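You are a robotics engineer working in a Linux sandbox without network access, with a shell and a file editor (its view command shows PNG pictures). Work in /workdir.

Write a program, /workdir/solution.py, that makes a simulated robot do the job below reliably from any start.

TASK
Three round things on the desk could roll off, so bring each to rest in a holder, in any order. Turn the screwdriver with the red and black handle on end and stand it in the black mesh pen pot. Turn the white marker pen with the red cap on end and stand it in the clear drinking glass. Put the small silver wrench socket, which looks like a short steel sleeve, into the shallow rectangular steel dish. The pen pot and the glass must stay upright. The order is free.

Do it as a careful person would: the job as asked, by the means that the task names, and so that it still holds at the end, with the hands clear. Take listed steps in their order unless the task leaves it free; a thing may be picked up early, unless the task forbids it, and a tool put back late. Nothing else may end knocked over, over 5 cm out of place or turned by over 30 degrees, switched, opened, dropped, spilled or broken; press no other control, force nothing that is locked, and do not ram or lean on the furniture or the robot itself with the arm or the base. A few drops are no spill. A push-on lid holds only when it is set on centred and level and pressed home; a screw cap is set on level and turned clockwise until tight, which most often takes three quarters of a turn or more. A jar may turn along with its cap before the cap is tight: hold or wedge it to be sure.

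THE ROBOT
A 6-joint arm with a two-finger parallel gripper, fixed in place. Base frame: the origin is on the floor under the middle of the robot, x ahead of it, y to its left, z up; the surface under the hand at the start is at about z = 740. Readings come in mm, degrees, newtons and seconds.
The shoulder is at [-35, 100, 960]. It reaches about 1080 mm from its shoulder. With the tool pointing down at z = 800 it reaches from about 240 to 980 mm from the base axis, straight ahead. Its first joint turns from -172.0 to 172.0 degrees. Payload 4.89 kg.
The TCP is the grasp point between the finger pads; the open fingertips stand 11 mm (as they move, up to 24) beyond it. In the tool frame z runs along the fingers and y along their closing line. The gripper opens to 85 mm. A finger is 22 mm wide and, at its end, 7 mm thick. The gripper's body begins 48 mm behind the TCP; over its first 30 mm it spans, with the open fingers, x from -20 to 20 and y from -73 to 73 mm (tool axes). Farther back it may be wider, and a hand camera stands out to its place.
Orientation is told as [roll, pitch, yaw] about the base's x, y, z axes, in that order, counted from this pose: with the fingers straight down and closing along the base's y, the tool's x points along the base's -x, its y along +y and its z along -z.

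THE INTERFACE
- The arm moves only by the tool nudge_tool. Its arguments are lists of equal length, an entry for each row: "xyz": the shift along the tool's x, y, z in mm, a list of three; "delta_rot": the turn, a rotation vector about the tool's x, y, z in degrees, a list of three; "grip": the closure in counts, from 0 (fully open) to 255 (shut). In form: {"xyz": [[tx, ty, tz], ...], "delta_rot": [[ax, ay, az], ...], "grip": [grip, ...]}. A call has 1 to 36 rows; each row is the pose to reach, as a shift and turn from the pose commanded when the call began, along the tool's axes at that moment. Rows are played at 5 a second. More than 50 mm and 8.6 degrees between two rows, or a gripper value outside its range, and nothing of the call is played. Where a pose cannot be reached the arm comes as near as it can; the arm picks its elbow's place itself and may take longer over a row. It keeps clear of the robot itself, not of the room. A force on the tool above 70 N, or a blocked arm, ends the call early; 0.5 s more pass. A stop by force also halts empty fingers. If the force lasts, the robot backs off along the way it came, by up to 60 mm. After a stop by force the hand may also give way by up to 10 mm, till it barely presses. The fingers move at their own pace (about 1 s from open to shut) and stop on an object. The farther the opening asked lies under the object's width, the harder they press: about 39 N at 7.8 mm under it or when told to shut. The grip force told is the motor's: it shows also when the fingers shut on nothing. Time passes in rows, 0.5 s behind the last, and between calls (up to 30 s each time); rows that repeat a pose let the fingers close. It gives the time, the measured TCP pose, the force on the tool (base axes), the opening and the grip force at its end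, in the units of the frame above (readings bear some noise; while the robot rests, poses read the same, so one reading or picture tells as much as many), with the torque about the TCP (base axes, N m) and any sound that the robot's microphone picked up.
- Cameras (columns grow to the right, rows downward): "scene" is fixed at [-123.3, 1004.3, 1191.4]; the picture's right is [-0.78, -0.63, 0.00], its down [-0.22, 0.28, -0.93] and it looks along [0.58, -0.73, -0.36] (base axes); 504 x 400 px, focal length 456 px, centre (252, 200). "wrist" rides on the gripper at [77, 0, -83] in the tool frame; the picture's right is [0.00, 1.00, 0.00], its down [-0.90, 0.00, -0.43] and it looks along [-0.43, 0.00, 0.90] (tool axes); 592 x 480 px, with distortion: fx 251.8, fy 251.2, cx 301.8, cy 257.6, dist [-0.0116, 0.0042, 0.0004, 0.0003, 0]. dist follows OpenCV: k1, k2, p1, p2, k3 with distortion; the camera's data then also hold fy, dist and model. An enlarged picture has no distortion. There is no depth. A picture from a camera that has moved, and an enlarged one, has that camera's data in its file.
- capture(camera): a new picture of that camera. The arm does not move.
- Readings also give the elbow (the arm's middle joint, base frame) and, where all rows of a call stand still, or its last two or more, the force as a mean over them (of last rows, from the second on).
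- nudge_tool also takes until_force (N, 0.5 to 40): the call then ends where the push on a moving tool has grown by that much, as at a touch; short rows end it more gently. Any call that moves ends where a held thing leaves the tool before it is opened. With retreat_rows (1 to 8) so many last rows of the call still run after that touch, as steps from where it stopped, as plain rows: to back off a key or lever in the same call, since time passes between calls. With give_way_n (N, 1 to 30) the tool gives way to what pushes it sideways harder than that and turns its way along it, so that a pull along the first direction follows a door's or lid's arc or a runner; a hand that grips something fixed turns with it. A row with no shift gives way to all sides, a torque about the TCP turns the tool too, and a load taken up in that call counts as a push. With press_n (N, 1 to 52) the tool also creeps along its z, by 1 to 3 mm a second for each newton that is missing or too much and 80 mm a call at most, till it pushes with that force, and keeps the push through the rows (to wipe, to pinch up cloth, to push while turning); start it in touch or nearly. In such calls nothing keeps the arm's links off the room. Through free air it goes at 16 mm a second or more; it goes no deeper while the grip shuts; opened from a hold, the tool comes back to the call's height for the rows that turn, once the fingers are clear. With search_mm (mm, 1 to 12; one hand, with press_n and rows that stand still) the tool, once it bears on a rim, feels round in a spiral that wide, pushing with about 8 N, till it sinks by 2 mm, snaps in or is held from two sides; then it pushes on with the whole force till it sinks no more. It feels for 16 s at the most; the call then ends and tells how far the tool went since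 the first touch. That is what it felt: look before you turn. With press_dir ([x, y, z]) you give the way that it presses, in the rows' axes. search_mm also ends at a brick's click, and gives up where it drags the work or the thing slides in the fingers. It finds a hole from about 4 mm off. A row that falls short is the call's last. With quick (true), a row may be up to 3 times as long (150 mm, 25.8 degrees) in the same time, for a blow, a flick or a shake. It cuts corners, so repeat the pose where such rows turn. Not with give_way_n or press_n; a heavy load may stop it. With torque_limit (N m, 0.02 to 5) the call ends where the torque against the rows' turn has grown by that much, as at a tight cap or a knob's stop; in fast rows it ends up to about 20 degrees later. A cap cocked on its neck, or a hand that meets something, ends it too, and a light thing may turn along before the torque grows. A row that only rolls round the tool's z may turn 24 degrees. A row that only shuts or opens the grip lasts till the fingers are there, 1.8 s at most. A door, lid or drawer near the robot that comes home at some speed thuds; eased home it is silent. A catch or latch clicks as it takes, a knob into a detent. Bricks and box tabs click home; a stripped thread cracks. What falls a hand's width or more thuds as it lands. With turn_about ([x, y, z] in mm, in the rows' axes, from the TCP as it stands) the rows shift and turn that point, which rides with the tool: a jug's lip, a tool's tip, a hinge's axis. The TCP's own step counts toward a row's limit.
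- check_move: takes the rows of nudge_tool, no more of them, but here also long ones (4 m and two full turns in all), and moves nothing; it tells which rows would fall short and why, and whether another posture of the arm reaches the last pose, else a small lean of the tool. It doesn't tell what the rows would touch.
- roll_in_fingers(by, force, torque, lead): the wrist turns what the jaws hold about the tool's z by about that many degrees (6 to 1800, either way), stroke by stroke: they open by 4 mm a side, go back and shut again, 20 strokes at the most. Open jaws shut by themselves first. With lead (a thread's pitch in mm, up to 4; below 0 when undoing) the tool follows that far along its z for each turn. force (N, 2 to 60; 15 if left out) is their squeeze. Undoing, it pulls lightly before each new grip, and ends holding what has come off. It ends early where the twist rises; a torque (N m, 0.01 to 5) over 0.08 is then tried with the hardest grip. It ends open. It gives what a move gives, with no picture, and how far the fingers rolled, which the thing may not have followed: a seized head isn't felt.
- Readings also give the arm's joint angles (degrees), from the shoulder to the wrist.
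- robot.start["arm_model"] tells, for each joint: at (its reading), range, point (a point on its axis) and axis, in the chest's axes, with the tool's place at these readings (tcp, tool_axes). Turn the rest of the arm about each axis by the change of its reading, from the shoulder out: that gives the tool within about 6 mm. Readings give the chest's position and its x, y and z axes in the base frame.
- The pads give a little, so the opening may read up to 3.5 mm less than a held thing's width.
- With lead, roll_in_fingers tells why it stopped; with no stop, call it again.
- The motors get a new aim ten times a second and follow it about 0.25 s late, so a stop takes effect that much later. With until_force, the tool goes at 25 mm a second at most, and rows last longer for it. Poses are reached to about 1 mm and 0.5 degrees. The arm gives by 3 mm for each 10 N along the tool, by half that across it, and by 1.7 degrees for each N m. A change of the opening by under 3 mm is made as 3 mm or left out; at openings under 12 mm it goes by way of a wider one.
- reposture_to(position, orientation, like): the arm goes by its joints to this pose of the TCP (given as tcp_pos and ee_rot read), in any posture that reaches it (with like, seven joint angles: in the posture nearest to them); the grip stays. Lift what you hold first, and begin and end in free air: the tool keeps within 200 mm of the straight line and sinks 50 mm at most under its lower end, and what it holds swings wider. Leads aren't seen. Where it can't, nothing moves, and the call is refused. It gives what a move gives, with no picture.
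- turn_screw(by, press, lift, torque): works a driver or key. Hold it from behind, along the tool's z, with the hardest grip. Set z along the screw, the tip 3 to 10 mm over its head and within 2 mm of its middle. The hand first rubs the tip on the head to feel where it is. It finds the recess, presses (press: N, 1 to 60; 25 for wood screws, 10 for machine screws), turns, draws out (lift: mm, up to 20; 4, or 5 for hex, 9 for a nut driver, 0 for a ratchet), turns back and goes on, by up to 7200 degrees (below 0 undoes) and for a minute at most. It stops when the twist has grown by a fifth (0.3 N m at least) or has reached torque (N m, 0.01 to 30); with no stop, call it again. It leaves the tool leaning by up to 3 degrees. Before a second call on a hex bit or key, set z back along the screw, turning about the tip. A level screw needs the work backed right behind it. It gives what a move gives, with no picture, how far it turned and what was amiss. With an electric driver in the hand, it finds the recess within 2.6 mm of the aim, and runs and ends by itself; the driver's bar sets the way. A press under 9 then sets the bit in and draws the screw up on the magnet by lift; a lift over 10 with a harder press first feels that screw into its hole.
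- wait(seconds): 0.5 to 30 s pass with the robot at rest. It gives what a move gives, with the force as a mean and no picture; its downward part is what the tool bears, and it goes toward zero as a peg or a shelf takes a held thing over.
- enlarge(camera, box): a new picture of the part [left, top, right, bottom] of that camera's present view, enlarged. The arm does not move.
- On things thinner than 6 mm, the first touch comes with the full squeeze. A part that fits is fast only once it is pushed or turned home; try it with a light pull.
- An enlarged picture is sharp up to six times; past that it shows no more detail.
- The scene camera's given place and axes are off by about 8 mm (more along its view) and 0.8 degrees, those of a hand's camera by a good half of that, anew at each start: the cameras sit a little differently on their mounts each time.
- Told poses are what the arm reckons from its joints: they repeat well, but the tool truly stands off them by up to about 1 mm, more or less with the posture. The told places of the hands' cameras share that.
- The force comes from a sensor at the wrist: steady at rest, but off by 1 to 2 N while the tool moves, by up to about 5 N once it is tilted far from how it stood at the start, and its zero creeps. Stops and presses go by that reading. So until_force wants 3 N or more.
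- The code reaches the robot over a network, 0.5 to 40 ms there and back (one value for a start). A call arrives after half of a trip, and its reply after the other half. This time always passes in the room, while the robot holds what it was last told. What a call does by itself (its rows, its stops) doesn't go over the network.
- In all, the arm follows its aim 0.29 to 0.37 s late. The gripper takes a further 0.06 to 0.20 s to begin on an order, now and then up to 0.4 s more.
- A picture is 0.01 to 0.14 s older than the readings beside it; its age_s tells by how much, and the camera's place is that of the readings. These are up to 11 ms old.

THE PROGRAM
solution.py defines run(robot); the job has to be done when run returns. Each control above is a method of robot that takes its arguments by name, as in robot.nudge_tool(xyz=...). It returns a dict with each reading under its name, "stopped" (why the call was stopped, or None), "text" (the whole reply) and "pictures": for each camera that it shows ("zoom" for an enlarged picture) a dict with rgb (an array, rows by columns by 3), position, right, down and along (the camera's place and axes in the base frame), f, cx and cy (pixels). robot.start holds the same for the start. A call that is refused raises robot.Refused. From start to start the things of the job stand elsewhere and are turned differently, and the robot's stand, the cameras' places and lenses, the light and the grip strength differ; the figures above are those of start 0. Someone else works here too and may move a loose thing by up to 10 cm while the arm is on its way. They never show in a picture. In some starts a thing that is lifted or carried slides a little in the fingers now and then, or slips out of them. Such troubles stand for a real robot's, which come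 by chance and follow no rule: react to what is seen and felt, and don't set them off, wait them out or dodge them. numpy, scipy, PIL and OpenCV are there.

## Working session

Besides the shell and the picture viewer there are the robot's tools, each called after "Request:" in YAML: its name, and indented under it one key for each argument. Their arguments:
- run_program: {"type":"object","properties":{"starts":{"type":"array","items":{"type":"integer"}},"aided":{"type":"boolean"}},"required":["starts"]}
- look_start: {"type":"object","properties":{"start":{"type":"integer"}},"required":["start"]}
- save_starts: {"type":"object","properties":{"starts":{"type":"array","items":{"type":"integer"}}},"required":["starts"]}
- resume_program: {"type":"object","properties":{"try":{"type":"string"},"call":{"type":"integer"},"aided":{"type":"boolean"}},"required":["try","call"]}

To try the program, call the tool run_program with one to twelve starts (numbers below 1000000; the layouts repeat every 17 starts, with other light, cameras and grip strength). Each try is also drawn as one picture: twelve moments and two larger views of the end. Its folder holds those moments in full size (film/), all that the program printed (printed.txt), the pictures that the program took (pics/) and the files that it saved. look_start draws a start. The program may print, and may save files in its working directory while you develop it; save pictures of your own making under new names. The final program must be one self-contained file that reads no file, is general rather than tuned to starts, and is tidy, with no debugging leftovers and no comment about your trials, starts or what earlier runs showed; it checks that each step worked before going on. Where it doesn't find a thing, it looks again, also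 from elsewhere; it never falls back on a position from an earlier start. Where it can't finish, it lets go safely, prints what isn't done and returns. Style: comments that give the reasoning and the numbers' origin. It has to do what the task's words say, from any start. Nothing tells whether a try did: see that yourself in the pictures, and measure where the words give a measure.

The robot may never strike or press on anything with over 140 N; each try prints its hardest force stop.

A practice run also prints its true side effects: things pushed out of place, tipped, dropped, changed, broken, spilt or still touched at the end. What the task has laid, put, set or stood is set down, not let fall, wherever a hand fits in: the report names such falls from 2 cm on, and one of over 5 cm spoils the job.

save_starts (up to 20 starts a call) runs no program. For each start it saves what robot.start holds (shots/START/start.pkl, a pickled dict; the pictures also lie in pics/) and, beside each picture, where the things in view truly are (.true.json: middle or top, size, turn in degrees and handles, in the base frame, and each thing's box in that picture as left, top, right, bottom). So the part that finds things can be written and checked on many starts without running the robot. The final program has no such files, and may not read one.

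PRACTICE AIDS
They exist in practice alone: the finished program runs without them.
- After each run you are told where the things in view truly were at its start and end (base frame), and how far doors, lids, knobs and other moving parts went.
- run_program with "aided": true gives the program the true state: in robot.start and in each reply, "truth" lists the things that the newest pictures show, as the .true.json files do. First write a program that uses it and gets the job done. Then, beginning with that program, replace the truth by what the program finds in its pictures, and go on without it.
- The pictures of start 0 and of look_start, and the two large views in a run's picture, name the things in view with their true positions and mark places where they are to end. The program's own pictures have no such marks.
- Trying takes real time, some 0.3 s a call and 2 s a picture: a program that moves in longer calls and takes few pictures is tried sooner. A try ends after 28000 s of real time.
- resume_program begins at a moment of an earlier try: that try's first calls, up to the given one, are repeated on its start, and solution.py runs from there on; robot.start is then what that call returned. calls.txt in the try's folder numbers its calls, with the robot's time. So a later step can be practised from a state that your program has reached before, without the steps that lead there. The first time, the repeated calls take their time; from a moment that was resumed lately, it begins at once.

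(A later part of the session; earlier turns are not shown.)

```bash
cd /workdir && cat src/10_head.py src/20_arm.py src/30_hand.py src/40_view.py
```

```text
"""Put a socket into a dish, stand a marker in a glass and a screwdriver in a pen pot.

The hand camera sweeps the desk; the sweep also tells how the camera sits on its
mount. Each thing is looked at afresh just before it is gripped, each holder just
before it is used, and the result after every release. Hand poses are chosen for
reach and for room, against a model of the hand and a map of the desk.

Units are mm, degrees and newtons; places are in the base frame unless told otherwise.
A pose is a 4 x 4 matrix, and most functions take whole stacks of them.
"""
from contextlib import suppress
from dataclasses import dataclass, replace
from itertools import combinations, product

import cv2
import numpy as np
from scipy import ndimage
from scipy.optimize import least_squares, minimize
from scipy.spatial.transform import Rotation

X, Y, UP = np.eye(3)
DESK = 740.0        # height of the desk top, from the robot's description
WORK_CENTRE, WORK_HALF = (550, 400), 600        # a square round the part of the desk that is in reach


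class Setback(Exception):
    """A step did not work out, and the job has to be taken up again by looking."""


class DeadEnd(Setback):
    """A setback that trying again at once will not mend."""


# ---------------------------------------------------------------- geometry

def unit(v):
    return v / np.linalg.norm(v, axis=-1, keepdims=True)


def dot(a, b):
    return (a * b).sum(axis=-1)


def distance(a, b):
    return np.linalg.norm(a - b, axis=-1)


def heading(degrees):
    """The level unit vector at this angle from the base's x."""
    return np.array([np.cos(np.radians(degrees)), np.sin(np.radians(degrees)), 0.0])


def pose_of(place, axes=np.eye(3)):
    pose = np.zeros((*np.broadcast_shapes(np.shape(place)[:-1], axes.shape[:-2]), 4, 4))
    pose[..., :3, :3], pose[..., :3, 3], pose[..., 3, 3] = axes, place, 1
    return pose


def place_of(pose):
    return pose[..., :3, 3]


def shift(x=0.0, y=0.0, z=0.0):
    return pose_of([x, y, z])


def turn(axis, degrees):
    return pose_of(np.zeros(3), Rotation.from_rotvec(np.multiply.outer(degrees, axis), degrees=True).as_matrix())


def carried(pose, balls):
    """Balls (x, y, z, radius), given in the frame of a pose, as seen from outside it."""
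    centres = balls[:, :3] @ np.swapaxes(pose[..., :3, :3], -1, -2) + place_of(pose)[..., None, :]
    return np.concatenate([centres, np.broadcast_to(balls[:, 3:], (*centres.shape[:-1], 1))], axis=-1)


# ---------------------------------------------------------------- the arm

# From the robot's arm model: where the first two joint axes cross, how far the wrist
# stands beside the arm's plane, and the lengths from joint to joint and on to the TCP.
SHOULDER = np.array([60.0, 0.0, 960.0])
ASIDE, UPPER_ARM, FOREARM, LINK, TOOL = 134, 425, 392, 100, 242
# Elbow, wrist bend and roll: their ranges, less the ends where the arm is stretched,
# folded onto itself or has two wrist axes in line.
JOINTS_LOW, JOINTS_HIGH = np.array([14, 25, -172]), np.array([145, 155, 172])


def wrist_of(place, z):
    """The wrist's centre, the normal of the arm's plane and the direction of the short wrist link."""
    centre = place - TOOL * z
    x, y, _ = np.moveaxis(centre - SHOULDER, -1, 0)
    swing = np.arctan2(y, x) - np.arcsin(ASIDE / np.maximum(np.hypot(x, y), ASIDE))
    normal = np.stack([-np.sin(swing), np.cos(swing), 0 * swing], axis=-1)
    return centre, normal, unit(np.cross(z, normal))


def joints(pose):
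    """The angles of the three joints that limit this job: elbow, wrist bend and roll."""
    x, z = pose[..., :3, 0], pose[..., :3, 2]
    centre, normal, link = wrist_of(place_of(pose), z)
    span = centre - LINK * link - ASIDE * normal - SHOULDER
    elbow = np.arccos(((dot(span, span) - UPPER_ARM ** 2 - FOREARM ** 2) / (2 * UPPER_ARM * FOREARM)).clip(-1, 1))
    roll = np.arctan2(dot(np.cross(x, link), z), -dot(x, link))
    return np.degrees(np.stack([elbow, np.arccos(dot(z, normal)), roll], axis=-1))


def slack(pose):
    """How far the joints are from their nearest limits; below zero, the pose can't be taken."""
    angles = joints(pose)
    return np.minimum(angles - JOINTS_LOW, JOINTS_HIGH - angles).min(axis=-1)


def aimed(place, z, roll):
    """The pose with the tool along z and the last joint at roll; at 0 the camera is on the arm's side."""
    x = -wrist_of(place, z)[2]
    return pose_of(place, np.stack([x, np.cross(z, x), z], axis=-1)) @ turn(UP, roll)


def between(start, goal, step=30):
    """Poses along a straight line. The roll is taken from the joint, so it never winds past its stop."""
    rolls = joints(np.array([start, goal]))[:, 2]

    def cut(rows):
        share = np.linspace(0, 1, rows + 1)
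        mixed = start + share[:, None, None] * (goal - start)
        return aimed(place_of(mixed), unit(mixed[:, :3, 2]), np.interp(share, [0, 1], rolls))

    # 6.5 degrees a row, where the tool turns fastest, keeps well under the 8.6 allowed.
    fine = Rotation.from_matrix(cut(40)[:, :3, :3])
    swing = 40 * np.degrees((fine[:-1].inv() * fine[1:]).magnitude().max())
    return cut(int(max(np.linalg.norm(place_of(goal - start)) / step, swing / 6.5)) + 1)[1:]


def through(corners, step=30):
    """Poses along straight lines from corner to corner."""
    legs = [between(a, b, step) for a, b in zip(corners, corners[1:]) if not np.allclose(a, b)]
    return np.concatenate(legs or [corners[-1:]])


def raised(pose, height):
    """The pose lifted to at least this height over the desk, and drawn in where that is out of reach."""
    lifted = shift(z=max(0, DESK + height - pose[2, 3])) @ pose
    inward = shift(*unit((SHOULDER - place_of(pose)) * [1, 1, 0]) * 4)
    while lifted[2, 3] > pose[2, 3] and joints(lifted)[0] <= JOINTS_LOW[0]:
        lifted = inward @ lifted
    return lifted


def arm_balls(pose):
    """The wrist housings and the forearm's end as balls; their sizes are from the scene picture."""
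    z = pose[..., :3, 2]
    centre, normal, link = wrist_of(place_of(pose), z)
    joint = centre - LINK * link
    centres = np.stack([centre, joint, joint - ASIDE / 2 * normal, joint - ASIDE * normal], axis=-2)
    return np.concatenate([centres, np.full((*centres.shape[:-1], 1), 62.0)], axis=-1)


class Arm:
    """Moves in absolute poses, on top of the robot's relative rows."""

    def __init__(self, robot):
        self.robot, self.reading, self.closure = robot, robot.start, 0

    @property
    def pose(self):
        axes = Rotation.from_euler("xyz", self.reading["ee_rot"], degrees=True).as_matrix() * [-1, 1, -1]
        return pose_of(self.reading["tcp_pos"], axes)

    @property
    def opening(self):
        return self.reading["grip_width"]

    def play(self, poses, **stops):
        """Go through the poses; gives the reason if the robot stopped on the way."""
        for first in range(0, len(poses), 28):       # under half a turn in one call
            rows = np.linalg.inv(self.pose) @ poses[first:first + 28]
            try:
                self.reading = self.robot.nudge_tool(
                    xyz=place_of(rows).tolist(), grip=[self.closure] * len(rows),
                    delta_rot=Rotation.from_matrix(rows[:, :3, :3]).as_rotvec(degrees=True).tolist(), **stops)
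            except self.robot.Refused as refusal:
                raise Setback(f"a move was refused ({refusal})") from refusal
            if self.reading["stopped"]:
                return self.reading["stopped"]
        return None

    def follow(self, poses):
        stopped = self.play(poses)
        if stopped or np.linalg.norm(place_of(self.pose - poses[-1])) > 10:
            raise Setback(f"a move ended early ({stopped})")

    def go(self, goal, step=30):
        self.follow(between(self.pose, goal, step))

    def feel(self, goal, step=4):
        """Move slowly and stop at a touch, the lightest that the sensor tells; gives the way left to go."""
        self.play(between(self.pose, goal, step), until_force=4)
        return np.linalg.norm(place_of(self.pose - goal))

    def set_opening(self, opening):
        """The table holds openings that were read at these counts."""
        self.closure = int(np.interp(opening, [0, 15.1, 32.5, 48.4, 65.3, 85], [255, 210, 160, 110, 60, 0]))
        self.play(self.pose[None])

    def settle(self):
        """Give the fingers time to shut, should they have lost what they held."""
        self.reading = self.robot.wait(seconds=1)


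# ---------------------------------------------------------------- the hand's shape

CAMERA = np.array([77.0, 0.0, -83.0])       # its told place in the tool frame
PADS = 16       # so many of the hand's balls are its finger pads, which may come close to the desk


def fingertip(opening):
    """How far the fingertips stand beyond the TCP: they swing forward as they shut."""
    return np.interp(opening, [0, 32, 48, 65, 85], [24, 23.5, 21, 17.5, 11])


def pad_corners(opening):
    """Points (x, y, z, 0) round the ends of the pads' inner faces, whose corners are rounded by 4 mm."""
    return np.array([(a * (7 + 4 * np.cos(t)), b * opening / 2, fingertip(opening) - 4 + 4 * np.sin(t), 0)
                     for b in (-1, 1) for a in (-1, 1) for t in np.radians(range(0, 91, 15))])


def hand_balls(opening):
    """The hand as balls (x, y, z, radius) in the tool frame, the pads first.

    The sizes are the description's, filled in from enlarged pictures of the hand.
    """
    gap, tip = opening / 2, fingertip(opening)
    knuckle = np.array([gap + 24, tip - 46])
    crank = np.array([54 + 0.11 * opening, -62 - 0.3 * opening])
    root, pivot = np.array([gap + 9, tip - 44]), np.array([13.0, -85.0])
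    both = (-1, 1)
    balls = [(5 * a, b * (gap + 6), tip - back, 6.5) for back in (6.5, 15, 24, 33) for a in both for b in both]
    for t in np.linspace(0, 1, 5):
        for (y, z), x, r in ((knuckle + t * (crank - knuckle), 5, 10), (root + t * (pivot - root), 12, 9)):
            balls += [(a * x, b * y, z, r) for a in both for b in both]
    balls += [(0, b * 18, -68, 21) for b in both] + [(0, b * 40, -88, 14) for b in both]
    balls += [(0, 0, z, 39) for z in range(-115, -220, -25)]
    balls += [(-42, 0, -101, 23), (55, 0, -115, 14), (80, 0, -100, 27)]     # rear lug, bracket, camera
    return np.array(balls, float)


# ---------------------------------------------------------------- pictures

class Grid:
    """A patch of the desk seen from straight above: columns along x, rows along y."""

    def __init__(self, centre, half, step):
        self.step = step
        self.corner = np.asarray(centre[:2], float) - half
        span = np.arange(0, 2 * half + step / 2, step)
        self.xy = np.dstack(np.meshgrid(span, span)) + self.corner

    def at(self, height):
        return np.dstack([self.xy, np.full(self.xy.shape[:2], DESK + height)])

    def cell(self, xy):
        """The (row, column) under a place."""
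        index = np.rint((np.asarray(xy)[..., :2] - self.corner) / self.step).astype(int)
        return tuple(np.moveaxis(index.clip(0, len(self.xy) - 1), -1, 0)[::-1])


class View:
    """A picture from the hand camera, in colours that are relative to the desk's."""

    def __init__(self, picture, mount, hidden, white=None):
        """mount: the camera's shift and turn from its told place; hidden: balls in the way."""
        self.picture, self.hidden = picture, hidden
        told = np.column_stack([picture["right"], picture["down"], picture["along"]])
        self.eye = picture["position"] + told @ mount[:3]
        self.axes = told @ Rotation.from_rotvec(mount[3:], degrees=True).as_matrix()
        self.focal = np.array([picture["f"], picture.get("fy", picture["f"])])
        self.centre = np.array([picture["cx"], picture["cy"]])
        self.k1, self.k2 = picture.get("dist", (0, 0))[:2]      # the other terms are under 0.2 px
        rgb = picture["rgb"].astype(np.float32)
        self.free = self.mask(hidden, rgb.shape[:2])
        if white is None:
            # The desk is the brightest large surface in view.
            pixels = rgb[::4, ::4].reshape(-1, 3)
            light = pixels.min(axis=1)
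            white = np.median(pixels[light >= 0.85 * np.percentile(light, 95)], axis=0)
        self.white = white
        self.rgb = rgb / np.maximum(white, 1)

    def mask(self, balls, shape):
        """1 where no ball covers the picture, with 3 mm to spare."""
        free = np.ones(shape, np.float32)
        angles = np.radians(np.arange(0, 360, 20))[:, None]
        for ball in balls:
            toward, radius = ball[:3] - self.eye, ball[3] + 3
            if toward @ self.axes[:, 2] > radius:
                across = unit(np.cross(toward, self.axes[:, 0]))
                ring = np.cos(angles) * across + np.sin(angles) * unit(np.cross(toward, across))
                outline = ball[:3] + ring * radius / np.sqrt(1 - radius ** 2 / (toward @ toward))
                cv2.fillConvexPoly(free, np.rint(self.pixel(outline)).astype(np.int32), 0)
        return free

    def pixel(self, points):
        return self.lens((points - self.eye) @ self.axes)

    def lens(self, local):
        """The pixel of places that are given in the camera's own frame."""
        flat = (local[..., :2] / np.maximum(local[..., 2:], 1)).clip(-3, 3)
        r2 = (flat ** 2).sum(axis=-1, keepdims=True)
        return self.centre + self.focal * flat * (1 + self.k1 * r2 + self.k2 * r2 ** 2)

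    def sample(self, points):
        """The colours at an array (rows, columns, 3) of places, and where they are in view."""
        u, v = np.moveaxis(self.pixel(points).astype(np.float32), -1, 0)
        return (cv2.remap(self.rgb, u, v, cv2.INTER_LINEAR, borderMode=cv2.BORDER_REPLICATE),
                cv2.remap(self.free, u, v, cv2.INTER_NEAREST))


def common_spots(views):
    """Spots that show in two views, as (view, other view, place in the one, place in the other).

    They are matched in top views, where they look alike from every side.
    """
    sift, spots, pairs = cv2.SIFT_create(1500, contrastThreshold=0.015, enable_precise_upscale=True), [], []
    for view in views:
        along = view.axes[:, 2]
        grid = Grid(view.eye + along * (DESK - view.eye[2]) / along[2], 400, 1.0)
        rgb, seen = view.sample(grid.at(15))
        image = (np.sqrt(rgb.mean(axis=-1) / 1.3).clip(0, 1) * 255).astype(np.uint8)
        keys, looks = sift.detectAndCompute(image, cv2.erode(seen, np.ones((15, 15))).astype(np.uint8))
        spots.append((np.array([[*(grid.corner + key.pt), DESK + 15] for key in keys]), looks))
    for (i, (here, looks)), (j, (there, others)) in combinations(enumerate(spots), 2):
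        if min(len(here), len(there)) > 1:
            near = (np.linalg.norm(here[:, None] - there, axis=-1) < 50).astype(np.uint8)
            for found in cv2.BFMatcher().knnMatch(looks, others, k=2, mask=near):
                if len(found) == 2 and found[0].distance < min(250, 0.7 * found[1].distance):
                    pairs.append((i, j, here[found[0].queryIdx], there[found[0].trainIdx]))
    return pairs


def largest(mask):
    """The largest connected piece of a mask."""
    labels, _ = ndimage.label(mask)
    return labels == 1 + np.bincount(labels.ravel())[1:].argmax()


def extremes(left, right):
    """The top row and the innermost column of each finger, from their pixels (column, row)."""
    return np.array([left[:, 1].min(), right[:, 1].min(), left[:, 0].max(), right[:, 0].min()])


def calibrate(views, poses):
    """The camera's shift and turn from its told place, from pictures taken as told with the hand open.

    The fingertips, which are near, must show where they are: that fixes the shift.
    Two rays to one spot on the desk, which is far, must meet: that fixes the turn.
    """
    # The fingers are what stays dark while the desk passes behind them.
    dark = np.max([view.rgb.min(axis=-1) for view in views], axis=0) < 0.6
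    column, row = views[0].centre.astype(int)
    rows, columns = np.indices(dark.shape)
    window = (np.abs(rows - row - 55) < 55) & (np.abs(columns - column) < 130)
    fingers = extremes(*(np.argwhere(largest(dark & window & (side * (columns - column) > 0)))[:, ::-1] - [side / 2, 0.5]
                         for side in (-1, 1)))
    pads = np.mean([(carried(pose, pad_corners(85))[:, :3] - view.eye) @ view.axes
                    for view, pose in zip(views, poses)], axis=0)
    eyes, axes = np.array([view.eye for view in views]), np.array([view.axes for view in views])
    pairs = common_spots(views)
    ends = [np.array([pair[k] for pair in pairs], int) for k in (0, 1)]
    rays = [np.einsum("nji,nj->ni", axes[k], unit(np.reshape([pair[side] for pair in pairs], (-1, 3)) - eyes[k]))
            for side, k in zip((2, 3), ends)]

    def misses(mount, scale):
        twist = Rotation.from_rotvec(mount[3:], degrees=True).as_matrix()
        off = extremes(*np.split(views[0].lens((pads - mount[:3]) @ twist), 2)) - fingers
        eye, (a, b) = eyes + axes @ mount[:3], (np.einsum("nij,nj->ni", axes[k] @ twist, ray) for k, ray in zip(ends, rays))
        gap = dot(eye[ends[1]] - eye[ends[0]], unit(np.cross(a, b))) / scale
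        # False matches get little say; the told place is good to about 5 mm and 0.4 degrees.
        return np.r_[np.sign(gap) * np.sqrt(np.log1p(gap ** 2)) * scale, off * 2, mount[:3] / 5, mount[3:] / 0.4]

    mount = np.zeros(6)
    for scale in (6, 2, 0.7):
        mount = least_squares(misses, mount, args=(scale,), x_scale=[1, 1, 1, 0.1, 0.1, 0.1]).x
    return mount
```

```bash
cd /workdir && cat src/50_shapes.py
```

```text
# ---------------------------------------------------------------- finding things

def ramp(value, nothing, full):
    return ((value - nothing) / (full - nothing)).clip(0, 1)


def red(rgb, step=None):
    """Pure red only: the brown floor and orange things have more green than blue."""
    r, g, b = np.moveaxis(rgb, -1, 0)
    return ramp((r - g - np.abs(g - b)) / (r + 0.08), 0.12, 0.32)


def black(rgb, step=None):
    return ramp(rgb.max(axis=-1), 0.65, 0.45) * (1 - red(rgb))


def pale(rgb, step=None):
    return ramp(rgb.min(axis=-1), 0.35, 0.55)


def not_red(rgb, step=None):
    return 1 - red(rgb)


def not_black(rgb, step=None):
    return 1 - black(rgb)


def grey(rgb, step=None):
    """Without colour, as steel is."""
    return ramp(np.ptp(rgb, axis=-1) / (rgb.max(axis=-1) + 0.2), 0.35, 0.2)


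def silver(rgb, step=None):
    """Grey, and not as dark as black plastic."""
    return grey(rgb) * ramp(rgb.max(axis=-1), 0.2, 0.4)


def blur(image, cells):
    if np.iscomplexobj(image):
        return blur(image.real, cells) + 1j * blur(image.imag, cells)
    return cv2.GaussianBlur(image, (0, 0), cells)


def slope(rgb):
    """The relative change of brightness from cell to cell, as complex numbers."""
    gy, gx = np.gradient(blur(np.log(rgb.mean(axis=-1) + 0.2), 0.8))
    return gx + 1j * gy


def edge(rgb, step=None):
    """Sharp edges and thin lines, by their doubled angle so that bright and dark ones count alike.

    Taking off the mean slope removes the soft edges of shadows. Each edge is scaled by
    the strongest nearby, or by the grain (1 % a cell), so the light doesn't matter.
    """
    slopes = slope(rgb)
    doubled = (slopes - blur(slopes, 1.5)) ** 2
    return blur(doubled, 0.8) / (cv2.dilate(blur(np.abs(doubled), 0.8), np.ones((3, 3))) + 0.01 ** 2)


def plain(rgb, step=None):
    """Bare desk: pale, without colour and without edges."""
    return pale(rgb) * grey(rgb) * ramp(np.abs(slope(rgb)), 0.04, 0.015)


def busy(rgb, step=None):
    """Full of highlights and dark streaks, as chrome is."""
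    return ramp(blur(np.abs(slope(rgb)), 1.5), 0.01, 0.05)


def spot(rgb, step):
    """Darker than its surroundings, and under 30 mm across."""
    light = blur(rgb.mean(axis=-1), 1.5 / step)
    size = int(15 / step) * 2 + 1
    around = cv2.morphologyEx(light, cv2.MORPH_CLOSE, np.ones((size, size)))
    return ramp(1 - light / (around + 0.01), 0.04, 0.35) * grey(rgb)


def fuse(views, grid, feature, height):
    """The mean over the views of a feature of the level plane at this height.

    What lies at that height adds up, all else smears. Near views count for more.
    """
    points = grid.at(height)
    total, weights = 0, 1e-3
    for view in views:
        rgb, seen = view.sample(points)
        weight = cv2.erode(seen, np.ones((5, 5))) * 300 ** 2 / ((points - view.eye) ** 2).sum(axis=-1)
        total, weights = total + feature(rgb, grid.step) * weight, weights + weight
    return (total / weights).astype(np.complex64 if feature is edge else np.float32)


@dataclass
class Part:
    """Places on a thing (x + iy about its middle) where a feature shows, and an edge's normals."""
    feature: object
    height: float
    points: np.ndarray
    normals: object = 1

    def weights(self, spin):
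        """What to multiply the feature's values by to get their mean, with the thing turned by spin."""
        even = np.full(len(self.points), 1 / len(self.points), np.float32)
        return (even * np.conj(self.normals * spin) ** 2).astype(np.complex64) if self.feature is edge else even


def patch(feature, height, start, end, width):
    u, v = np.meshgrid(np.linspace(start, end, 13)[1::2], np.linspace(-width / 2, width / 2, 9)[1::2])
    return Part(feature, height, (u + 1j * v).ravel())


def arc(feature, height, radius, start=0, end=360, count=16):
    normals = np.exp(1j * np.radians(np.linspace(start, end, count, endpoint=False)))
    return Part(feature, height, radius * normals, normals)


def side(feature, height, start, end):
    return Part(feature, height, np.linspace(start, end, 25)[1::2], 1j * (end - start) / abs(end - start))


def outline(length, width):
    corners = [complex(length * a, width * b) / 2 for a, b in ((1, 1), (-1, 1), (-1, -1), (1, -1))]
    return [(corners[k - 1], corners[k]) for k in range(4)]


def sides(feature, height, length, width):
    return [side(feature, height, start, end) for start, end in outline(length, width)]


def flanks(feature, height, start, end, offset):
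    return [side(feature, height, start + 1j * y, end + 1j * y) for y in (-offset, offset)]


def rim(height, radius):
    return [arc(edge, height, radius, start, start + 120) for start in (0, 120, 240)]


@dataclass
class Wall:
    """A piece of a thing's bulk: all within a radius of a line, from the desk up to a height."""
    start: complex
    end: complex
    radius: float
    height: float


@dataclass
class Shape:
    """How a thing looks from above. A match needs all parts: their geometric mean is its score."""
    parts: list
    yaws: range
    enough: float
    walls: list
    small: bool = False

    @property
    def radius(self):
        return max(np.abs(part.points).max() for part in self.parts)


@dataclass
class Sighting:
    shape: Shape
    place: np.ndarray       # the thing's middle, at the desk's height
    yaw: float
    score: float            # 1 is just enough

    @property
    def frame(self):
        return pose_of(self.place) @ turn(UP, self.yaw)

    @property
    def sure(self):
        return self.score >= 1

    def local(self, xy):
        """Places as x + iy in the thing's frame."""
        return (xy[..., 0] + 1j * xy[..., 1] - complex(*self.place[:2])) * np.exp(-1j * np.radians(self.yaw))


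# Sizes were measured in enlarged pictures. A yaw points to the marker's cap and to the
# screwdriver's tip. The colours of a round body show about half a radius over its axis.
MARKER = Shape([patch(red, 13, 21, 67.5, 17), patch(red, 13, -67.5, -59, 16), patch(pale, 13, -57, 17, 12),
                *flanks(not_red, 13, 21, 67, 17)], range(0, 360, 4), 0.78, [Wall(-59, 59, 11, 21)])
SCREWDRIVER = Shape([patch(red, 24, -102, -86, 26), patch(black, 24, -86, -25, 30), patch(red, 20, -25, 0, 26),
                     *flanks(not_red, 20, -102, 0, 22), *flanks(edge, 8, 8, 100, 2.5), patch(spot, 5, 86, 102, 3),
                     *flanks(not_black, 8, 10, 100, 11)], range(0, 360, 3), 0.72,
                    [Wall(-86, -15, 17, 32), Wall(0, 100, 4, 15)])
POT = Shape([*rim(97, 38.5), arc(black, 4, 27), arc(black, 4, 12)], range(1), 0.46, [Wall(0, 0, 40, 98)])
GLASS = Shape([*rim(91, 38), arc(not_black, 4, 22)], range(1), 0.46, [Wall(0, 0, 40, 92)])
DISH = Shape([*sides(edge, 19, 118, 88), *sides(edge, 1, 118, 88), patch(grey, 10, -55, 55, 80),
              patch(not_black, 10, -35, 35, 50)], range(0, 180, 4), 0.4,
             [Wall(start, end, 1, 20) for start, end in outline(118, 88)])
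SOCKET = Shape([*rim(28, 7.5), arc(spot, 28, 4), *(arc(silver, 20, 8, start, start + 120) for start in (0, 120, 240)),
                arc(plain, 14, 26, count=24), arc(plain, 14, 38, count=24)], range(1), 0.54, [Wall(0, 0, 9, 28)], True)
FALLEN_SOCKET = Shape([*sides(edge, 9, 28, 18), patch(spot, 12, -14, 14, 16),
                       *(patch(feature, 12, 0, end, 16) for feature in (silver, busy) for end in (-14, 14)),
                       arc(plain, 9, 24, count=24), arc(plain, 9, 36, count=24)],
                      range(0, 180, 10), 0.42, [Wall(-8, 8, 10, 18)], True)
SHAPES = {"socket": [SOCKET, FALLEN_SOCKET], "marker": [MARKER], "screwdriver": [SCREWDRIVER],
          "dish": [DISH], "glass": [GLASS], "pot": [POT]}


def visible_part(sighting, view, edges_only):
    """The shape without the points that the view doesn't show, or None if that leaves too little."""
    wanted, parts = [part for part in sighting.shape.parts if part.feature is edge or not edges_only], []
    for part in wanted:
        points = part.points * np.exp(1j * np.radians(sighting.yaw))
        places = sighting.place + np.column_stack([points.real, points.imag, np.full(len(points), part.height)])
        # A point only counts if it is in view with the thing a little off as well.
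        seen = view.sample(places + 5 * np.array([X, Y, -X, -Y])[:, None])[1].all(axis=0)
        if seen.mean() > 0.2:
            parts.append(replace(part, points=part.points[seen], normals=(part.normals * np.ones(len(seen)))[seen]))
    return replace(sighting.shape, parts=parts) if len(parts) >= 0.5 * len(wanted) else None


def match(shape, views, grid, allowed, count=1):
    """The best places of a shape among the allowed cells of a grid, best first."""
    maps = {key: fuse(views, grid, *key) for key in {(part.feature, part.height) for part in shape.parts}}
    scores, yaws = coarse_scores(shape, maps, grid)
    scores *= allowed
    found = []
    for _ in range(count):
        best = np.unravel_index(scores.argmax(), scores.shape)
        found.append(refine(shape, maps, grid, grid.xy[best], yaws[best]) if scores[best]
                     else Sighting(shape, np.r_[grid.xy.mean(axis=(0, 1)), DESK], 0, 0))
        scores[distance(grid.xy, grid.xy[best]) < 25] = 0
    return sorted(found, key=lambda sighting: -sighting.score)


def coarse_scores(shape, maps, grid):
    """The shape's best score and yaw at every cell, tried about every 2.5 mm."""
    size, stride = len(grid.xy), max(1, round(2.5 / grid.step))
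    border = int(shape.radius / grid.step) + 2
    padded = {key: np.pad(image, border) for key, image in maps.items()}
    scores, yaws = np.zeros((size, size), np.float32), np.zeros((size, size))
    for yaw in shape.yaws:
        spin, score = np.exp(1j * np.radians(yaw)), 1
        for part in shape.parts:
            image, total = padded[part.feature, part.height], 0
            for point, weight in zip(part.points * spin / grid.step, part.weights(spin)):
                row, column = border + round(point.imag), border + round(point.real)
                total = total + weight * image[row:row + size:stride, column:column + size:stride]
            score = score * total.real.clip(1e-3) ** (1 / len(shape.parts))
        better = score > scores[::stride, ::stride]
        scores[::stride, ::stride][better], yaws[::stride, ::stride][better] = score[better], yaw
    return scores, yaws


def refine(shape, maps, grid, xy, yaw):
    smooth = {key: blur(image, 1.0 / grid.step) for key, image in maps.items()}

    def score(x):
        spin, total = np.exp(1j * np.radians(x[2] if len(shape.yaws) > 1 else 0)), 1
        for part in shape.parts:
            cells = (part.points * spin + complex(*(x[:2] - grid.corner))) / grid.step
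            values = ndimage.map_coordinates(smooth[part.feature, part.height], [cells.imag, cells.real], order=1)
            total *= max(1e-3, (values @ part.weights(spin)).real)
        return total ** (1 / len(shape.parts))

    start = np.r_[xy, yaw]
    best = minimize(lambda x: -score(x), start, method="Nelder-Mead",
                    options={"initial_simplex": np.vstack([start, start + 2 * np.eye(3)]), "xatol": 0.1})
    return Sighting(shape, np.r_[best.x[:2], DESK], best.x[2], -best.fun / shape.enough)


def floor_edges(dish, views):
    grid, areas = Grid(dish.place, 75, 0.5), []
    for view in views:
        # Only the floor that shows through the mouth counts, 5 mm clear of the walls.
        mouth = grid.xy + (view.eye[:2] - grid.xy) * 19 / (view.eye[2] - DESK)
        floor = np.all([(np.abs(local.real) < 54) & (np.abs(local.imag) < 39) for local in map(dish.local, (grid.xy, mouth))], axis=0)
        areas.append((np.abs(fuse([view], grid, edge, 1))[floor] > 0.5).sum() * grid.step ** 2)
    return areas


def socket_is_in(dish, wide, close):
    """The empty floor shows soft reflections and up to 40 mm² of sharp edges; a socket adds 100 and more."""
    return np.mean(floor_edges(dish, close)) > 80


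def red_level(holder, views, radius, heights):
    """The most red that every view shows at one place, this near a holder's axis and at one of these heights."""
    grid = Grid(holder.place, radius + 5, 1.0)
    near = distance(grid.xy, holder.place[:2]) < radius
    return max(np.min([blur(fuse([view], grid, red, height), 2)[near] for view in views], axis=0).max() for height in heights)


def marker_is_in(glass, wide, close):
    """Both its ends are red, and the upper one stands out of the glass, upright or leaning over the rim."""
    return red_level(glass, wide, 52, range(115, 145, 5)) > 0.35


def screwdriver_is_in(pot, wide, close):
    """The red collar of its handle is in the pot's mouth."""
    return red_level(pot, wide, 28, range(85, 105, 5)) > 0.35
```

```bash
cd /workdir && cat src/60_desk.py src/65_hold.py src/70_plan.py
```

```text
# ---------------------------------------------------------------- the map of the desk

TALL = ("glass", "pot")     # they can be knocked over, and are too deep for the fingers


def bare(rgb, step=None):
    return ramp(rgb.min(axis=-1), 0.62, 0.76) * grey(rgb)


def plan_gap(xy, sighting, wall):
    """The level distance from places to one wall of a thing."""
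    local, run = sighting.local(xy), wall.end - wall.start
    share = ((local - wall.start) / run).real.clip(0, 1) if run else 0
    return np.abs(local - wall.start - share * run) - wall.radius


class Desk:
    """Where the things of the job are, and how much room the rest leaves."""

    LEVELS = np.arange(0, 160, 4)

    def __init__(self, views):
        self.grid = Grid(WORK_CENTRE, WORK_HALF, 4.0)
        self.things, self.filled, self.distances = {}, {}, None
        self.covered = np.zeros(self.grid.xy.shape[:2], bool)
        top = largest(fuse(views, self.grid, bare, 0) > 0.6).astype(np.uint8)
        top = cv2.fillConvexPoly(np.zeros_like(top), cv2.convexHull(cv2.findNonZero(top)), 1)
        self.inland = ndimage.distance_transform_edt(top, sampling=4)       # each cell's distance from the edge

    def holds(self, shape, xy):
        """Where a thing may be: on the desk and within the arm's reach.

        Keys, knobs and the ends of tools can pass for a small thing, so that also has to be on open desk.
        """
        cell = self.grid.cell(xy)
        return (self.inland[cell] > 0) & (distance(xy, SHOULDER[:2]) < 1080) & ~(self.covered[cell] & shape.small)

    def search(self, shapes, views, place, reach):
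        """The best sighting within this distance of a place. A later shape is only tried if needed."""
        found = []
        for shape in shapes:
            step = (0.5 if shape.small else 1.0) if reach < 50 else 1.5
            grid = Grid(place, shape.radius + reach + 5, step)
            found += match(shape, views, grid, self.holds(shape, grid.xy) & (distance(grid.xy, place[:2]) < reach))
            if found[-1].sure:
                break
        return max(found, key=lambda sighting: sighting.score)

    def carve(self, views):
        """Map all that isn't a thing of the job.

        Wherever bare desk is seen through a place, that place is empty. What is left
        encloses the clutter with some to spare on top, so it is cut off at the height
        of the tallest near the work, the transmitter's sticks.
        """
        standing = self.inland > 12
        for sighting in self.things.values():
            gap = np.min([plan_gap(self.grid.xy, sighting, wall) for wall in sighting.shape.walls], axis=0)
            standing &= ~ndimage.binary_fill_holes(gap < 22)        # with its shadow
        heights = np.full(standing.shape, -1)
        for level in range(4, 72, 8):
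            standing = ndimage.binary_opening(standing & (fuse(views, self.grid, bare, level) < 0.35))
            heights[standing] = level + 4
        self.distances = ndimage.distance_transform_edt(self.LEVELS > heights[..., None], sampling=4).astype(np.float32)
        # Patches of over 2000 mm² are more than the socket with its shadow.
        patches, _ = ndimage.label((fuse(views, self.grid, plain, 8) < 0.3) & (self.inland > 20))
        large = (patches > 0) & (np.bincount(patches.ravel())[patches] * self.grid.step ** 2 > 2000)
        self.covered = ndimage.binary_fill_holes(large) & (distance(self.grid.xy, self.things["socket"].place[:2]) > 25)

    def gaps(self, balls, without=None):
        """Each ball's distance from the things of the job, and from the clutter."""
        height, radius = balls[..., 2] - DESK, balls[..., 3]
        known = np.full(height.shape, np.inf)
        for name, sighting in self.things.items():
            for wall in (sighting.shape.walls + self.filled.get(name, [])) * (name != without):
                beside, over = plan_gap(balls, sighting, wall), height - wall.height
                known = np.minimum(known, np.hypot(beside.clip(0), over.clip(0)) + np.maximum(beside, over).clip(max=0))
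        level = np.rint(height / 4).astype(int).clip(0, len(self.LEVELS) - 1)
        clutter = self.distances[(*self.grid.cell(balls), level)] + (height - self.LEVELS[-1]).clip(0)
        return known - radius, clutter - radius

    def room(self, poses, balls):
        """For each pose the least gap left by the arm and these balls on the tool, the desk included."""
        balls = np.concatenate([carried(poses, balls), arm_balls(poses)], axis=-2)
        return np.min([*self.gaps(balls), balls[..., 2] - DESK - balls[..., 3]], axis=(0, -1))

    def peril(self, poses, load):
        """For each pose, a cost for how badly a slip of the load would end.

        It may roll off the desk, the sooner the nearer the edge and the longer the
        fall, or it may land on the clutter, or on or in a tall holder.
        """
        balls = carried(poses, load)
        middle, fall = balls.mean(axis=-2)[..., :2], (balls[..., 2] - balls[..., 3]).min(axis=-1) - DESK
        cell = self.grid.cell(middle)
        off_desk = np.exp(-self.inland[cell] / (25 + fall / 3)) + 3 * (self.inland[cell] < 10)
        on_tall = sum(np.exp(-(distance(middle, self.things[name].place[:2]) / 55) ** 2) for name in TALL)
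        return (fall / 230) ** 2 + off_desk + on_tall + np.exp(-self.distances[..., 0][cell] / 20) / 2

    def above(self, pose):
        """The lowest pose over this one that is clear of what lies flat, and has room for the open hand."""
        poses = [raised(pose, height) for height in range(70, 300, 15)]
        return next((higher for higher in poses if self.room(higher, hand_balls(85)) > 10), poses[-1])

    def crowding(self, poses, opening, without=None):
        """A cost for each pose of the hand, endless where it can't be taken or would touch a known thing.

        The clutter's map errs on the large side, so it counts for less and bars nothing.
        """
        balls = np.concatenate([carried(poses, hand_balls(opening)), arm_balls(poses)], axis=-2)
        known, clutter = self.gaps(balls, without)
        known[..., PADS:] = np.minimum(known, balls[..., 2] - DESK - balls[..., 3])[..., PADS:]
        spare = slack(poses)
        cost = (np.exp(-known / 7) + 0.3 * np.exp(-clutter.clip(-15) / 7)).sum(axis=-1) + np.exp(-spare.clip(0) / 8)
        return np.where((spare > 0) & (known.min(axis=-1) > 1), cost, np.inf)


# ---------------------------------------------------------------- the thing in the hand

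SPARE = 22      # the fingers open by so much over a width: enough for the errors of seeing, and still slim

# Things as stacks of cylinders, from the end that goes down: (from, to, radius, whether it is red).
# They were measured in pictures of the held thing; its rounded ends are left out.
SOCKET_BANDS = [(0, 28, 9, False)]
MARKER_CAP_UP = [(1, 7.5, 8, True), (7.5, 87.5, 8.5, False), (87.5, 133.5, 9.5, True)]
MARKER_CAP_DOWN = [(135 - end, 135 - start, *rest) for start, end, *rest in reversed(MARKER_CAP_UP)]
SCREWDRIVER_TIP_UP = [(5, 14, 15, True), (14, 76.5, 17, False), (76.5, 101, 13, True), (101, 204, 3, False)]


@dataclass
class Hold:
    """How a thing sits in the hand.

    Its foot is the point that is to be set down, with z up and x away from the wrist.
    The camera is always on the foot's side of the fingers, and so sees the foot.
    """
    foot: np.ndarray        # in the tool frame
    bands: list
    width: float            # where it is gripped

    def fits(self, opening):
        """Whether shut fingers have the thing between them; their pads give by up to 3.5 mm."""
        return abs(opening - self.width) < 4.5

    @property
    def balls(self):
        return carried(self.foot, np.array([(0, 0, z, radius) for start, end, radius, _ in self.bands
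                                            for z in np.arange(max(start, radius), end, 8)], float))


def hold_scores(feet, bands, view):
    """For poses of a rod's foot, how well the view shows red on its red bands and none around them."""
    redness = np.where(view.free > 0, red(view.rgb), 0.5).astype(np.float32)
    scores = []
    for start, end, radius, _ in (band for band in bands if band[3]):
        # Three lines along the side that faces the camera, and one beside either flank.
        lines = [(-radius, 0), *((x * radius, b * y) for x, y in ((-0.9, 0.4 * radius), (-0.1, radius + 2.5)) for b in (-1, 1))]
        points = np.array([(x, y, z, 0) for x, y in lines for z in np.arange(start - 7.5, end + 8)])
        on_band = (np.abs(points[:, 1]) < radius) & (start < points[:, 2]) & (points[:, 2] < end)
        u, v = np.moveaxis(view.pixel(carried(feet, points)[..., :3]).astype(np.float32), -1, 0)
        values = cv2.remap(redness, u, v, cv2.INTER_LINEAR, borderValue=0.5)
        scores += [values[:, on_band].mean(axis=1), 1 - values[:, ~on_band].mean(axis=1)]
    return np.prod(scores, axis=0) ** (1 / len(scores))


def seen_hold(hold, view, pose):
    """A rod's hold as a view shows it, and the score of that fit.

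    Between flat pads a rod can only slide along itself and pivot about their closing
    line. A coarse search over both, in mm and degrees, is followed by a fine one.
    """
    foot, pinch = hold.foot, shift(-3, 0, 16)
    for reach in (30, 3):
        steps = np.linspace(-reach, reach, 31)
        pivots = pinch @ turn(Y, steps) @ np.linalg.inv(pinch)
        feet = (pivots[:, None] @ foot @ pose_of(np.outer(steps, UP))).reshape(-1, 4, 4)
        scores = hold_scores(pose @ feet, hold.bands, view)
        foot = feet[scores.argmax()]
    return replace(hold, foot=foot), scores.max()


# ---------------------------------------------------------------- grips and releases

@dataclass
class Task:
    thing: str
    holder: str
    floor: float        # heights of the holder's inside floor and of its rim
    rim: float
    lean: float         # of the thing when it is let go
    stand_off: tuple    # how far short of the holder, and beside it, the hand stops to see it
    is_in: object       # tells from views of the holder whether the thing is in it


@dataclass
class Grip:
    hand: np.ndarray        # in the thing's frame
    hold: Hold
    cost: float


def hand_over(site, pitch, width, height):
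    """The hand pitched about its closing line over a site, with its lowest corner at this height.

    Also gives how far that corner then reaches past the site.
    """
    tip = fingertip(width)
    hand = turn(Y, 180 - pitch) @ turn(UP, 180) @ shift(4 * np.sign(pitch), 0, 5 - tip)
    corners = np.array([(x, y * ((width + SPARE) / 2 + 7), tip, 0) for x in (-11, 11) for y in (-1, 1)])
    sink = (carried(site @ hand, corners)[:, 2].min() - height) / site[2, 2]
    return site @ shift(z=-sink) @ hand, sink - carried(hand, corners)[:, 2].min()


def socket_grips(yaws, height, lowest):
    """Grips from above, about this height and with the fingertips no lower than that; a pitch gains reach."""
    for yaw, pitch in product(yaws, range(-60, 61, 10)):
        foot = turn(UP, yaw)
        hand, _ = hand_over(foot @ shift(z=height), pitch, 18, lowest)
        yield Grip(hand, Hold(np.linalg.inv(hand) @ foot, SOCKET_BANDS, 18), (pitch / 25) ** 2)


def rod_grips(axis, bands, reach, width, pitches=range(0, 45, 5), best=30):
    """Grips on a lying rod, this far from its foot; axis is a frame at the foot, with x leading out of it.

    Pitched toward the foot now, the hand will still point downward when the rod
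    stands on end, which keeps the wrist up off the desk.
    """
    for pitch, sideways in product(pitches, range(-15, 16, 5)):
        along = axis @ turn(X, sideways)
        hand, bite = hand_over(along @ shift(-reach), pitch, width, 1.5)
        if bite > 4.5:
            foot = np.linalg.inv(hand) @ along @ turn(X, 180) @ turn(Y, -90)
            yield Grip(hand, Hold(foot, bands, width), ((pitch - best) / 20) ** 2 + (sideways / 10) ** 2)


def grips(shape):
    """The grips with which a thing of this shape can go into its holder, and those that only serve to move it."""
    if shape is SOCKET:
        return [*socket_grips(range(0, 360, 20), 18, 8)], []
    if shape is FALLEN_SOCKET:
        return [*socket_grips((0, 180), 9, 1.5)], []
    any_pitch = range(-40, 41, 10), 0
    if shape is MARKER:
        # Far from the foot, as the fingers have to stay over the glass; either end may go down.
        cap, plug = shift(67.5, 0, 9), turn(UP, 180) @ shift(67.5, 0, 9)
        return ([*rod_grips(cap, MARKER_CAP_DOWN, 115, 18), *rod_grips(plug, MARKER_CAP_UP, 115, 18)],
                [grip for reach in (30, 67) for grip in rod_grips(cap, MARKER_CAP_DOWN, reach, 18, *any_pitch)])
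    # The heavy handle goes down: on its tip, the screwdriver would hang over the rim of the
    # light pot. So it is held by the shaft, close to the handle. It lies 4 degrees off level.
    butt = turn(UP, 180) @ shift(102, 0, 18) @ turn(Y, -4)
    return [*rod_grips(butt, SCREWDRIVER_TIP_UP, 123, 6)], [*rod_grips(butt, SCREWDRIVER_TIP_UP, 52, 33, *any_pitch)]


BEFORE, OVER, INSIDE, SEATED, AWAY = range(5)


def releases(task, hold, holder):
    """The hand's five poses on the way in and out, for each way: a yaw about the holder, and a side.

    First the hand stands off, and sees the holder beside what it holds. Up to the rim
    it points down far enough to see that. The thing then goes in along its own axis.
    """
    (short, aside), pitch = task.stand_off, np.degrees(np.arcsin(-hold.foot[2, 2]))
    bow = turn(Y, max(0, 38 - pitch - task.lean))
    middle, depth = shift(z=(task.floor + task.rim) / 2) @ turn(Y, task.lean), (task.rim - task.floor) / 2
    over, inside, seated = (middle @ shift(z=z) for z in (depth + 22, depth / 4, -depth))
    hands = np.array([[shift(-short, side * aside, 3) @ over @ bow, over @ bow, inside, seated, seated]
                      for side in (-1, 1)]) @ np.linalg.inv(hold.foot)
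    hands[:, AWAY] = shift(z=15) @ hands[:, AWAY] @ shift(z=-80)
    return (pose_of(holder.place) @ turn(UP, np.arange(0, 360, 10))[:, None, None] @ hands).reshape(-1, 5, 4, 4)


def best_release(desk, task, hold, start):
    """The cost and the way of the best release for a hand that comes from start; endless if there is none."""
    poses = releases(task, hold, desk.things[task.holder])
    passing = desk.gaps(carried(poses[:, :INSIDE], hold.balls), task.thing)[0].min(axis=-1)
    ways = np.flatnonzero((slack(poses).min(axis=1) > 0) & (passing.min(axis=1) > 5))
    if not len(ways):
        return np.inf, None
    poses, before = poses[ways], poses[ways, BEFORE]
    tight = (desk.crowding(poses[:, :AWAY], hold.width, task.thing).mean(axis=1)
             + desk.crowding(poses[:, SEATED:], hold.width + SPARE, task.thing).mean(axis=1)
             + np.exp(([25, 0] - passing[ways]) / 7).sum(axis=1))        # a route wants 25 mm round a rod
    far = distance(place_of(before), place_of(start)) / 1000 + np.abs(joints(before) - joints(start))[:, 2] / 500
    costs = tight + far + 2 * desk.peril(before, hold.balls)
    return costs.min(), ways[costs.argmin()]


def grip_costs(desk, task, options):
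    frame = desk.things[task.thing].frame
    return np.array([desk.crowding(frame @ grip.hand, grip.hold.width + SPARE, task.thing) + grip.cost for grip in options])


def best_grip(desk, task, options):
    """The grip that is best for taking the thing and for putting it into its holder, or None."""
    costs, best, least = grip_costs(desk, task, options), None, np.inf
    for index in costs.argsort():
        if costs[index] >= least:
            break
        grip = options[index]
        total = costs[index] + best_release(desk, task, grip.hold, desk.things[task.thing].frame @ grip.hand)[0]
        if total < least:
            best, least = grip, total
    return best


def best_move(desk, task, options, next_grip):
    """A grip of any kind, and the thing's frame at a free spot nearby that suits the next grip."""
    costs, sighting = grip_costs(desk, task, options), desk.things[task.thing]
    grip = options[costs.argmin()]
    steps = np.array(list(product(range(-160, 161, 20), range(-160, 161, 20), [0])))
    frames = (pose_of(steps)[:, None] @ sighting.frame @ turn(UP, np.arange(0, 360, 30))).reshape(-1, 4, 4)
    body = carried(frames @ grip.hand, grip.hold.balls)
    # It has to lie free, and 50 mm from the desk's edge, as it may roll a little.
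    free = ((np.min(desk.gaps(body, task.thing), axis=0) > 15) & (desk.inland[desk.grid.cell(body)] > 50)).all(axis=1)
    frames = frames[free]
    totals = distance(place_of(frames), sighting.place) / 200 + costs.min() + sum(
        desk.crowding(frames @ each.hand, each.hold.width + SPARE, task.thing) for each in (grip, next_grip))
    if not np.isfinite(totals).any():
        raise DeadEnd(f"the hand has no room or reach to take the {task.thing}")
    return grip, frames[totals.argmin()]


def plan_grip(desk, task):
    """The grip, and the thing's frame for laying it down again: where it is, unless it first has to be moved."""
    sighting = desk.things[task.thing]
    direct, loose = grips(sighting.shape)
    grip = best_grip(desk, task, direct)
    if grip:
        return grip, sighting.frame
    for next_grip in sorted(direct, key=lambda grip: grip.cost):
        if best_release(desk, task, next_grip.hold, sighting.frame @ next_grip.hand)[0] < np.inf:
            return best_move(desk, task, direct + loose, next_grip)
    raise DeadEnd(f"the hand has no room or reach at the {task.holder}")


def lowest_way(desk, start, goal, balls, share=0.0, aside=0.0):
    """Up, across and down, as low as leaves 12 mm all round; None if no height will do.

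    The way across may bend aside, at some share of its length. All that stands on the
    desk is mapped as columns, so going straight up or down loses no room.
    """
    left = np.cross(UP, heading(np.degrees(np.arctan2(*place_of(goal - start)[1::-1]))))
    for height in range(int(min(start[2, 3], goal[2, 3]) - DESK), 400, 10):
        corners = [raised(start, height), raised(goal, height)]
        if aside:
            straight = [corners[0], *between(*corners, 15)]
            corners.insert(1, shift(*aside * left) @ straight[int(share * len(straight))])
        across = np.array([corners[0], *through(corners, 15)])
        if slack(across).min() > min(0, slack(start) - 1) and desk.room(across, balls).min() > 12:
            return through([start, *corners, goal])
    return None


def route(desk, start, goal, balls, load=None):
    """The lowest straight way; with a load, a short way on which a slip would do little harm."""
    def cost(way):
        return desk.peril(way, load).sum() + distance(place_of(way[1:]), place_of(way[:-1])).sum() / 70

    bends = [] if load is None else product((0, 0.3, 0.6), (-130, -65, 65, 130))
    ways = [way for bend in ((), *bends) if (way := lowest_way(desk, start, goal, balls, *bend)) is not None]
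    if not ways:
        raise Setback("there is no clear way for the hand")
    return ways[0] if load is None else min(ways, key=cost)


# Holders' sizes are from enlarged pictures. A rod is let go leaning a little, away from
# the hand, so that it settles against the far rim and not against the fingers.
TASKS = [
    Task("socket", "dish", floor=1.5, rim=20, lean=0, stand_off=(10, 0), is_in=socket_is_in),
    Task("marker", "glass", floor=10, rim=92, lean=10, stand_off=(90, 50), is_in=marker_is_in),
    Task("screwdriver", "pot", floor=4, rim=98, lean=6, stand_off=(90, 75), is_in=screwdriver_is_in),
]
```

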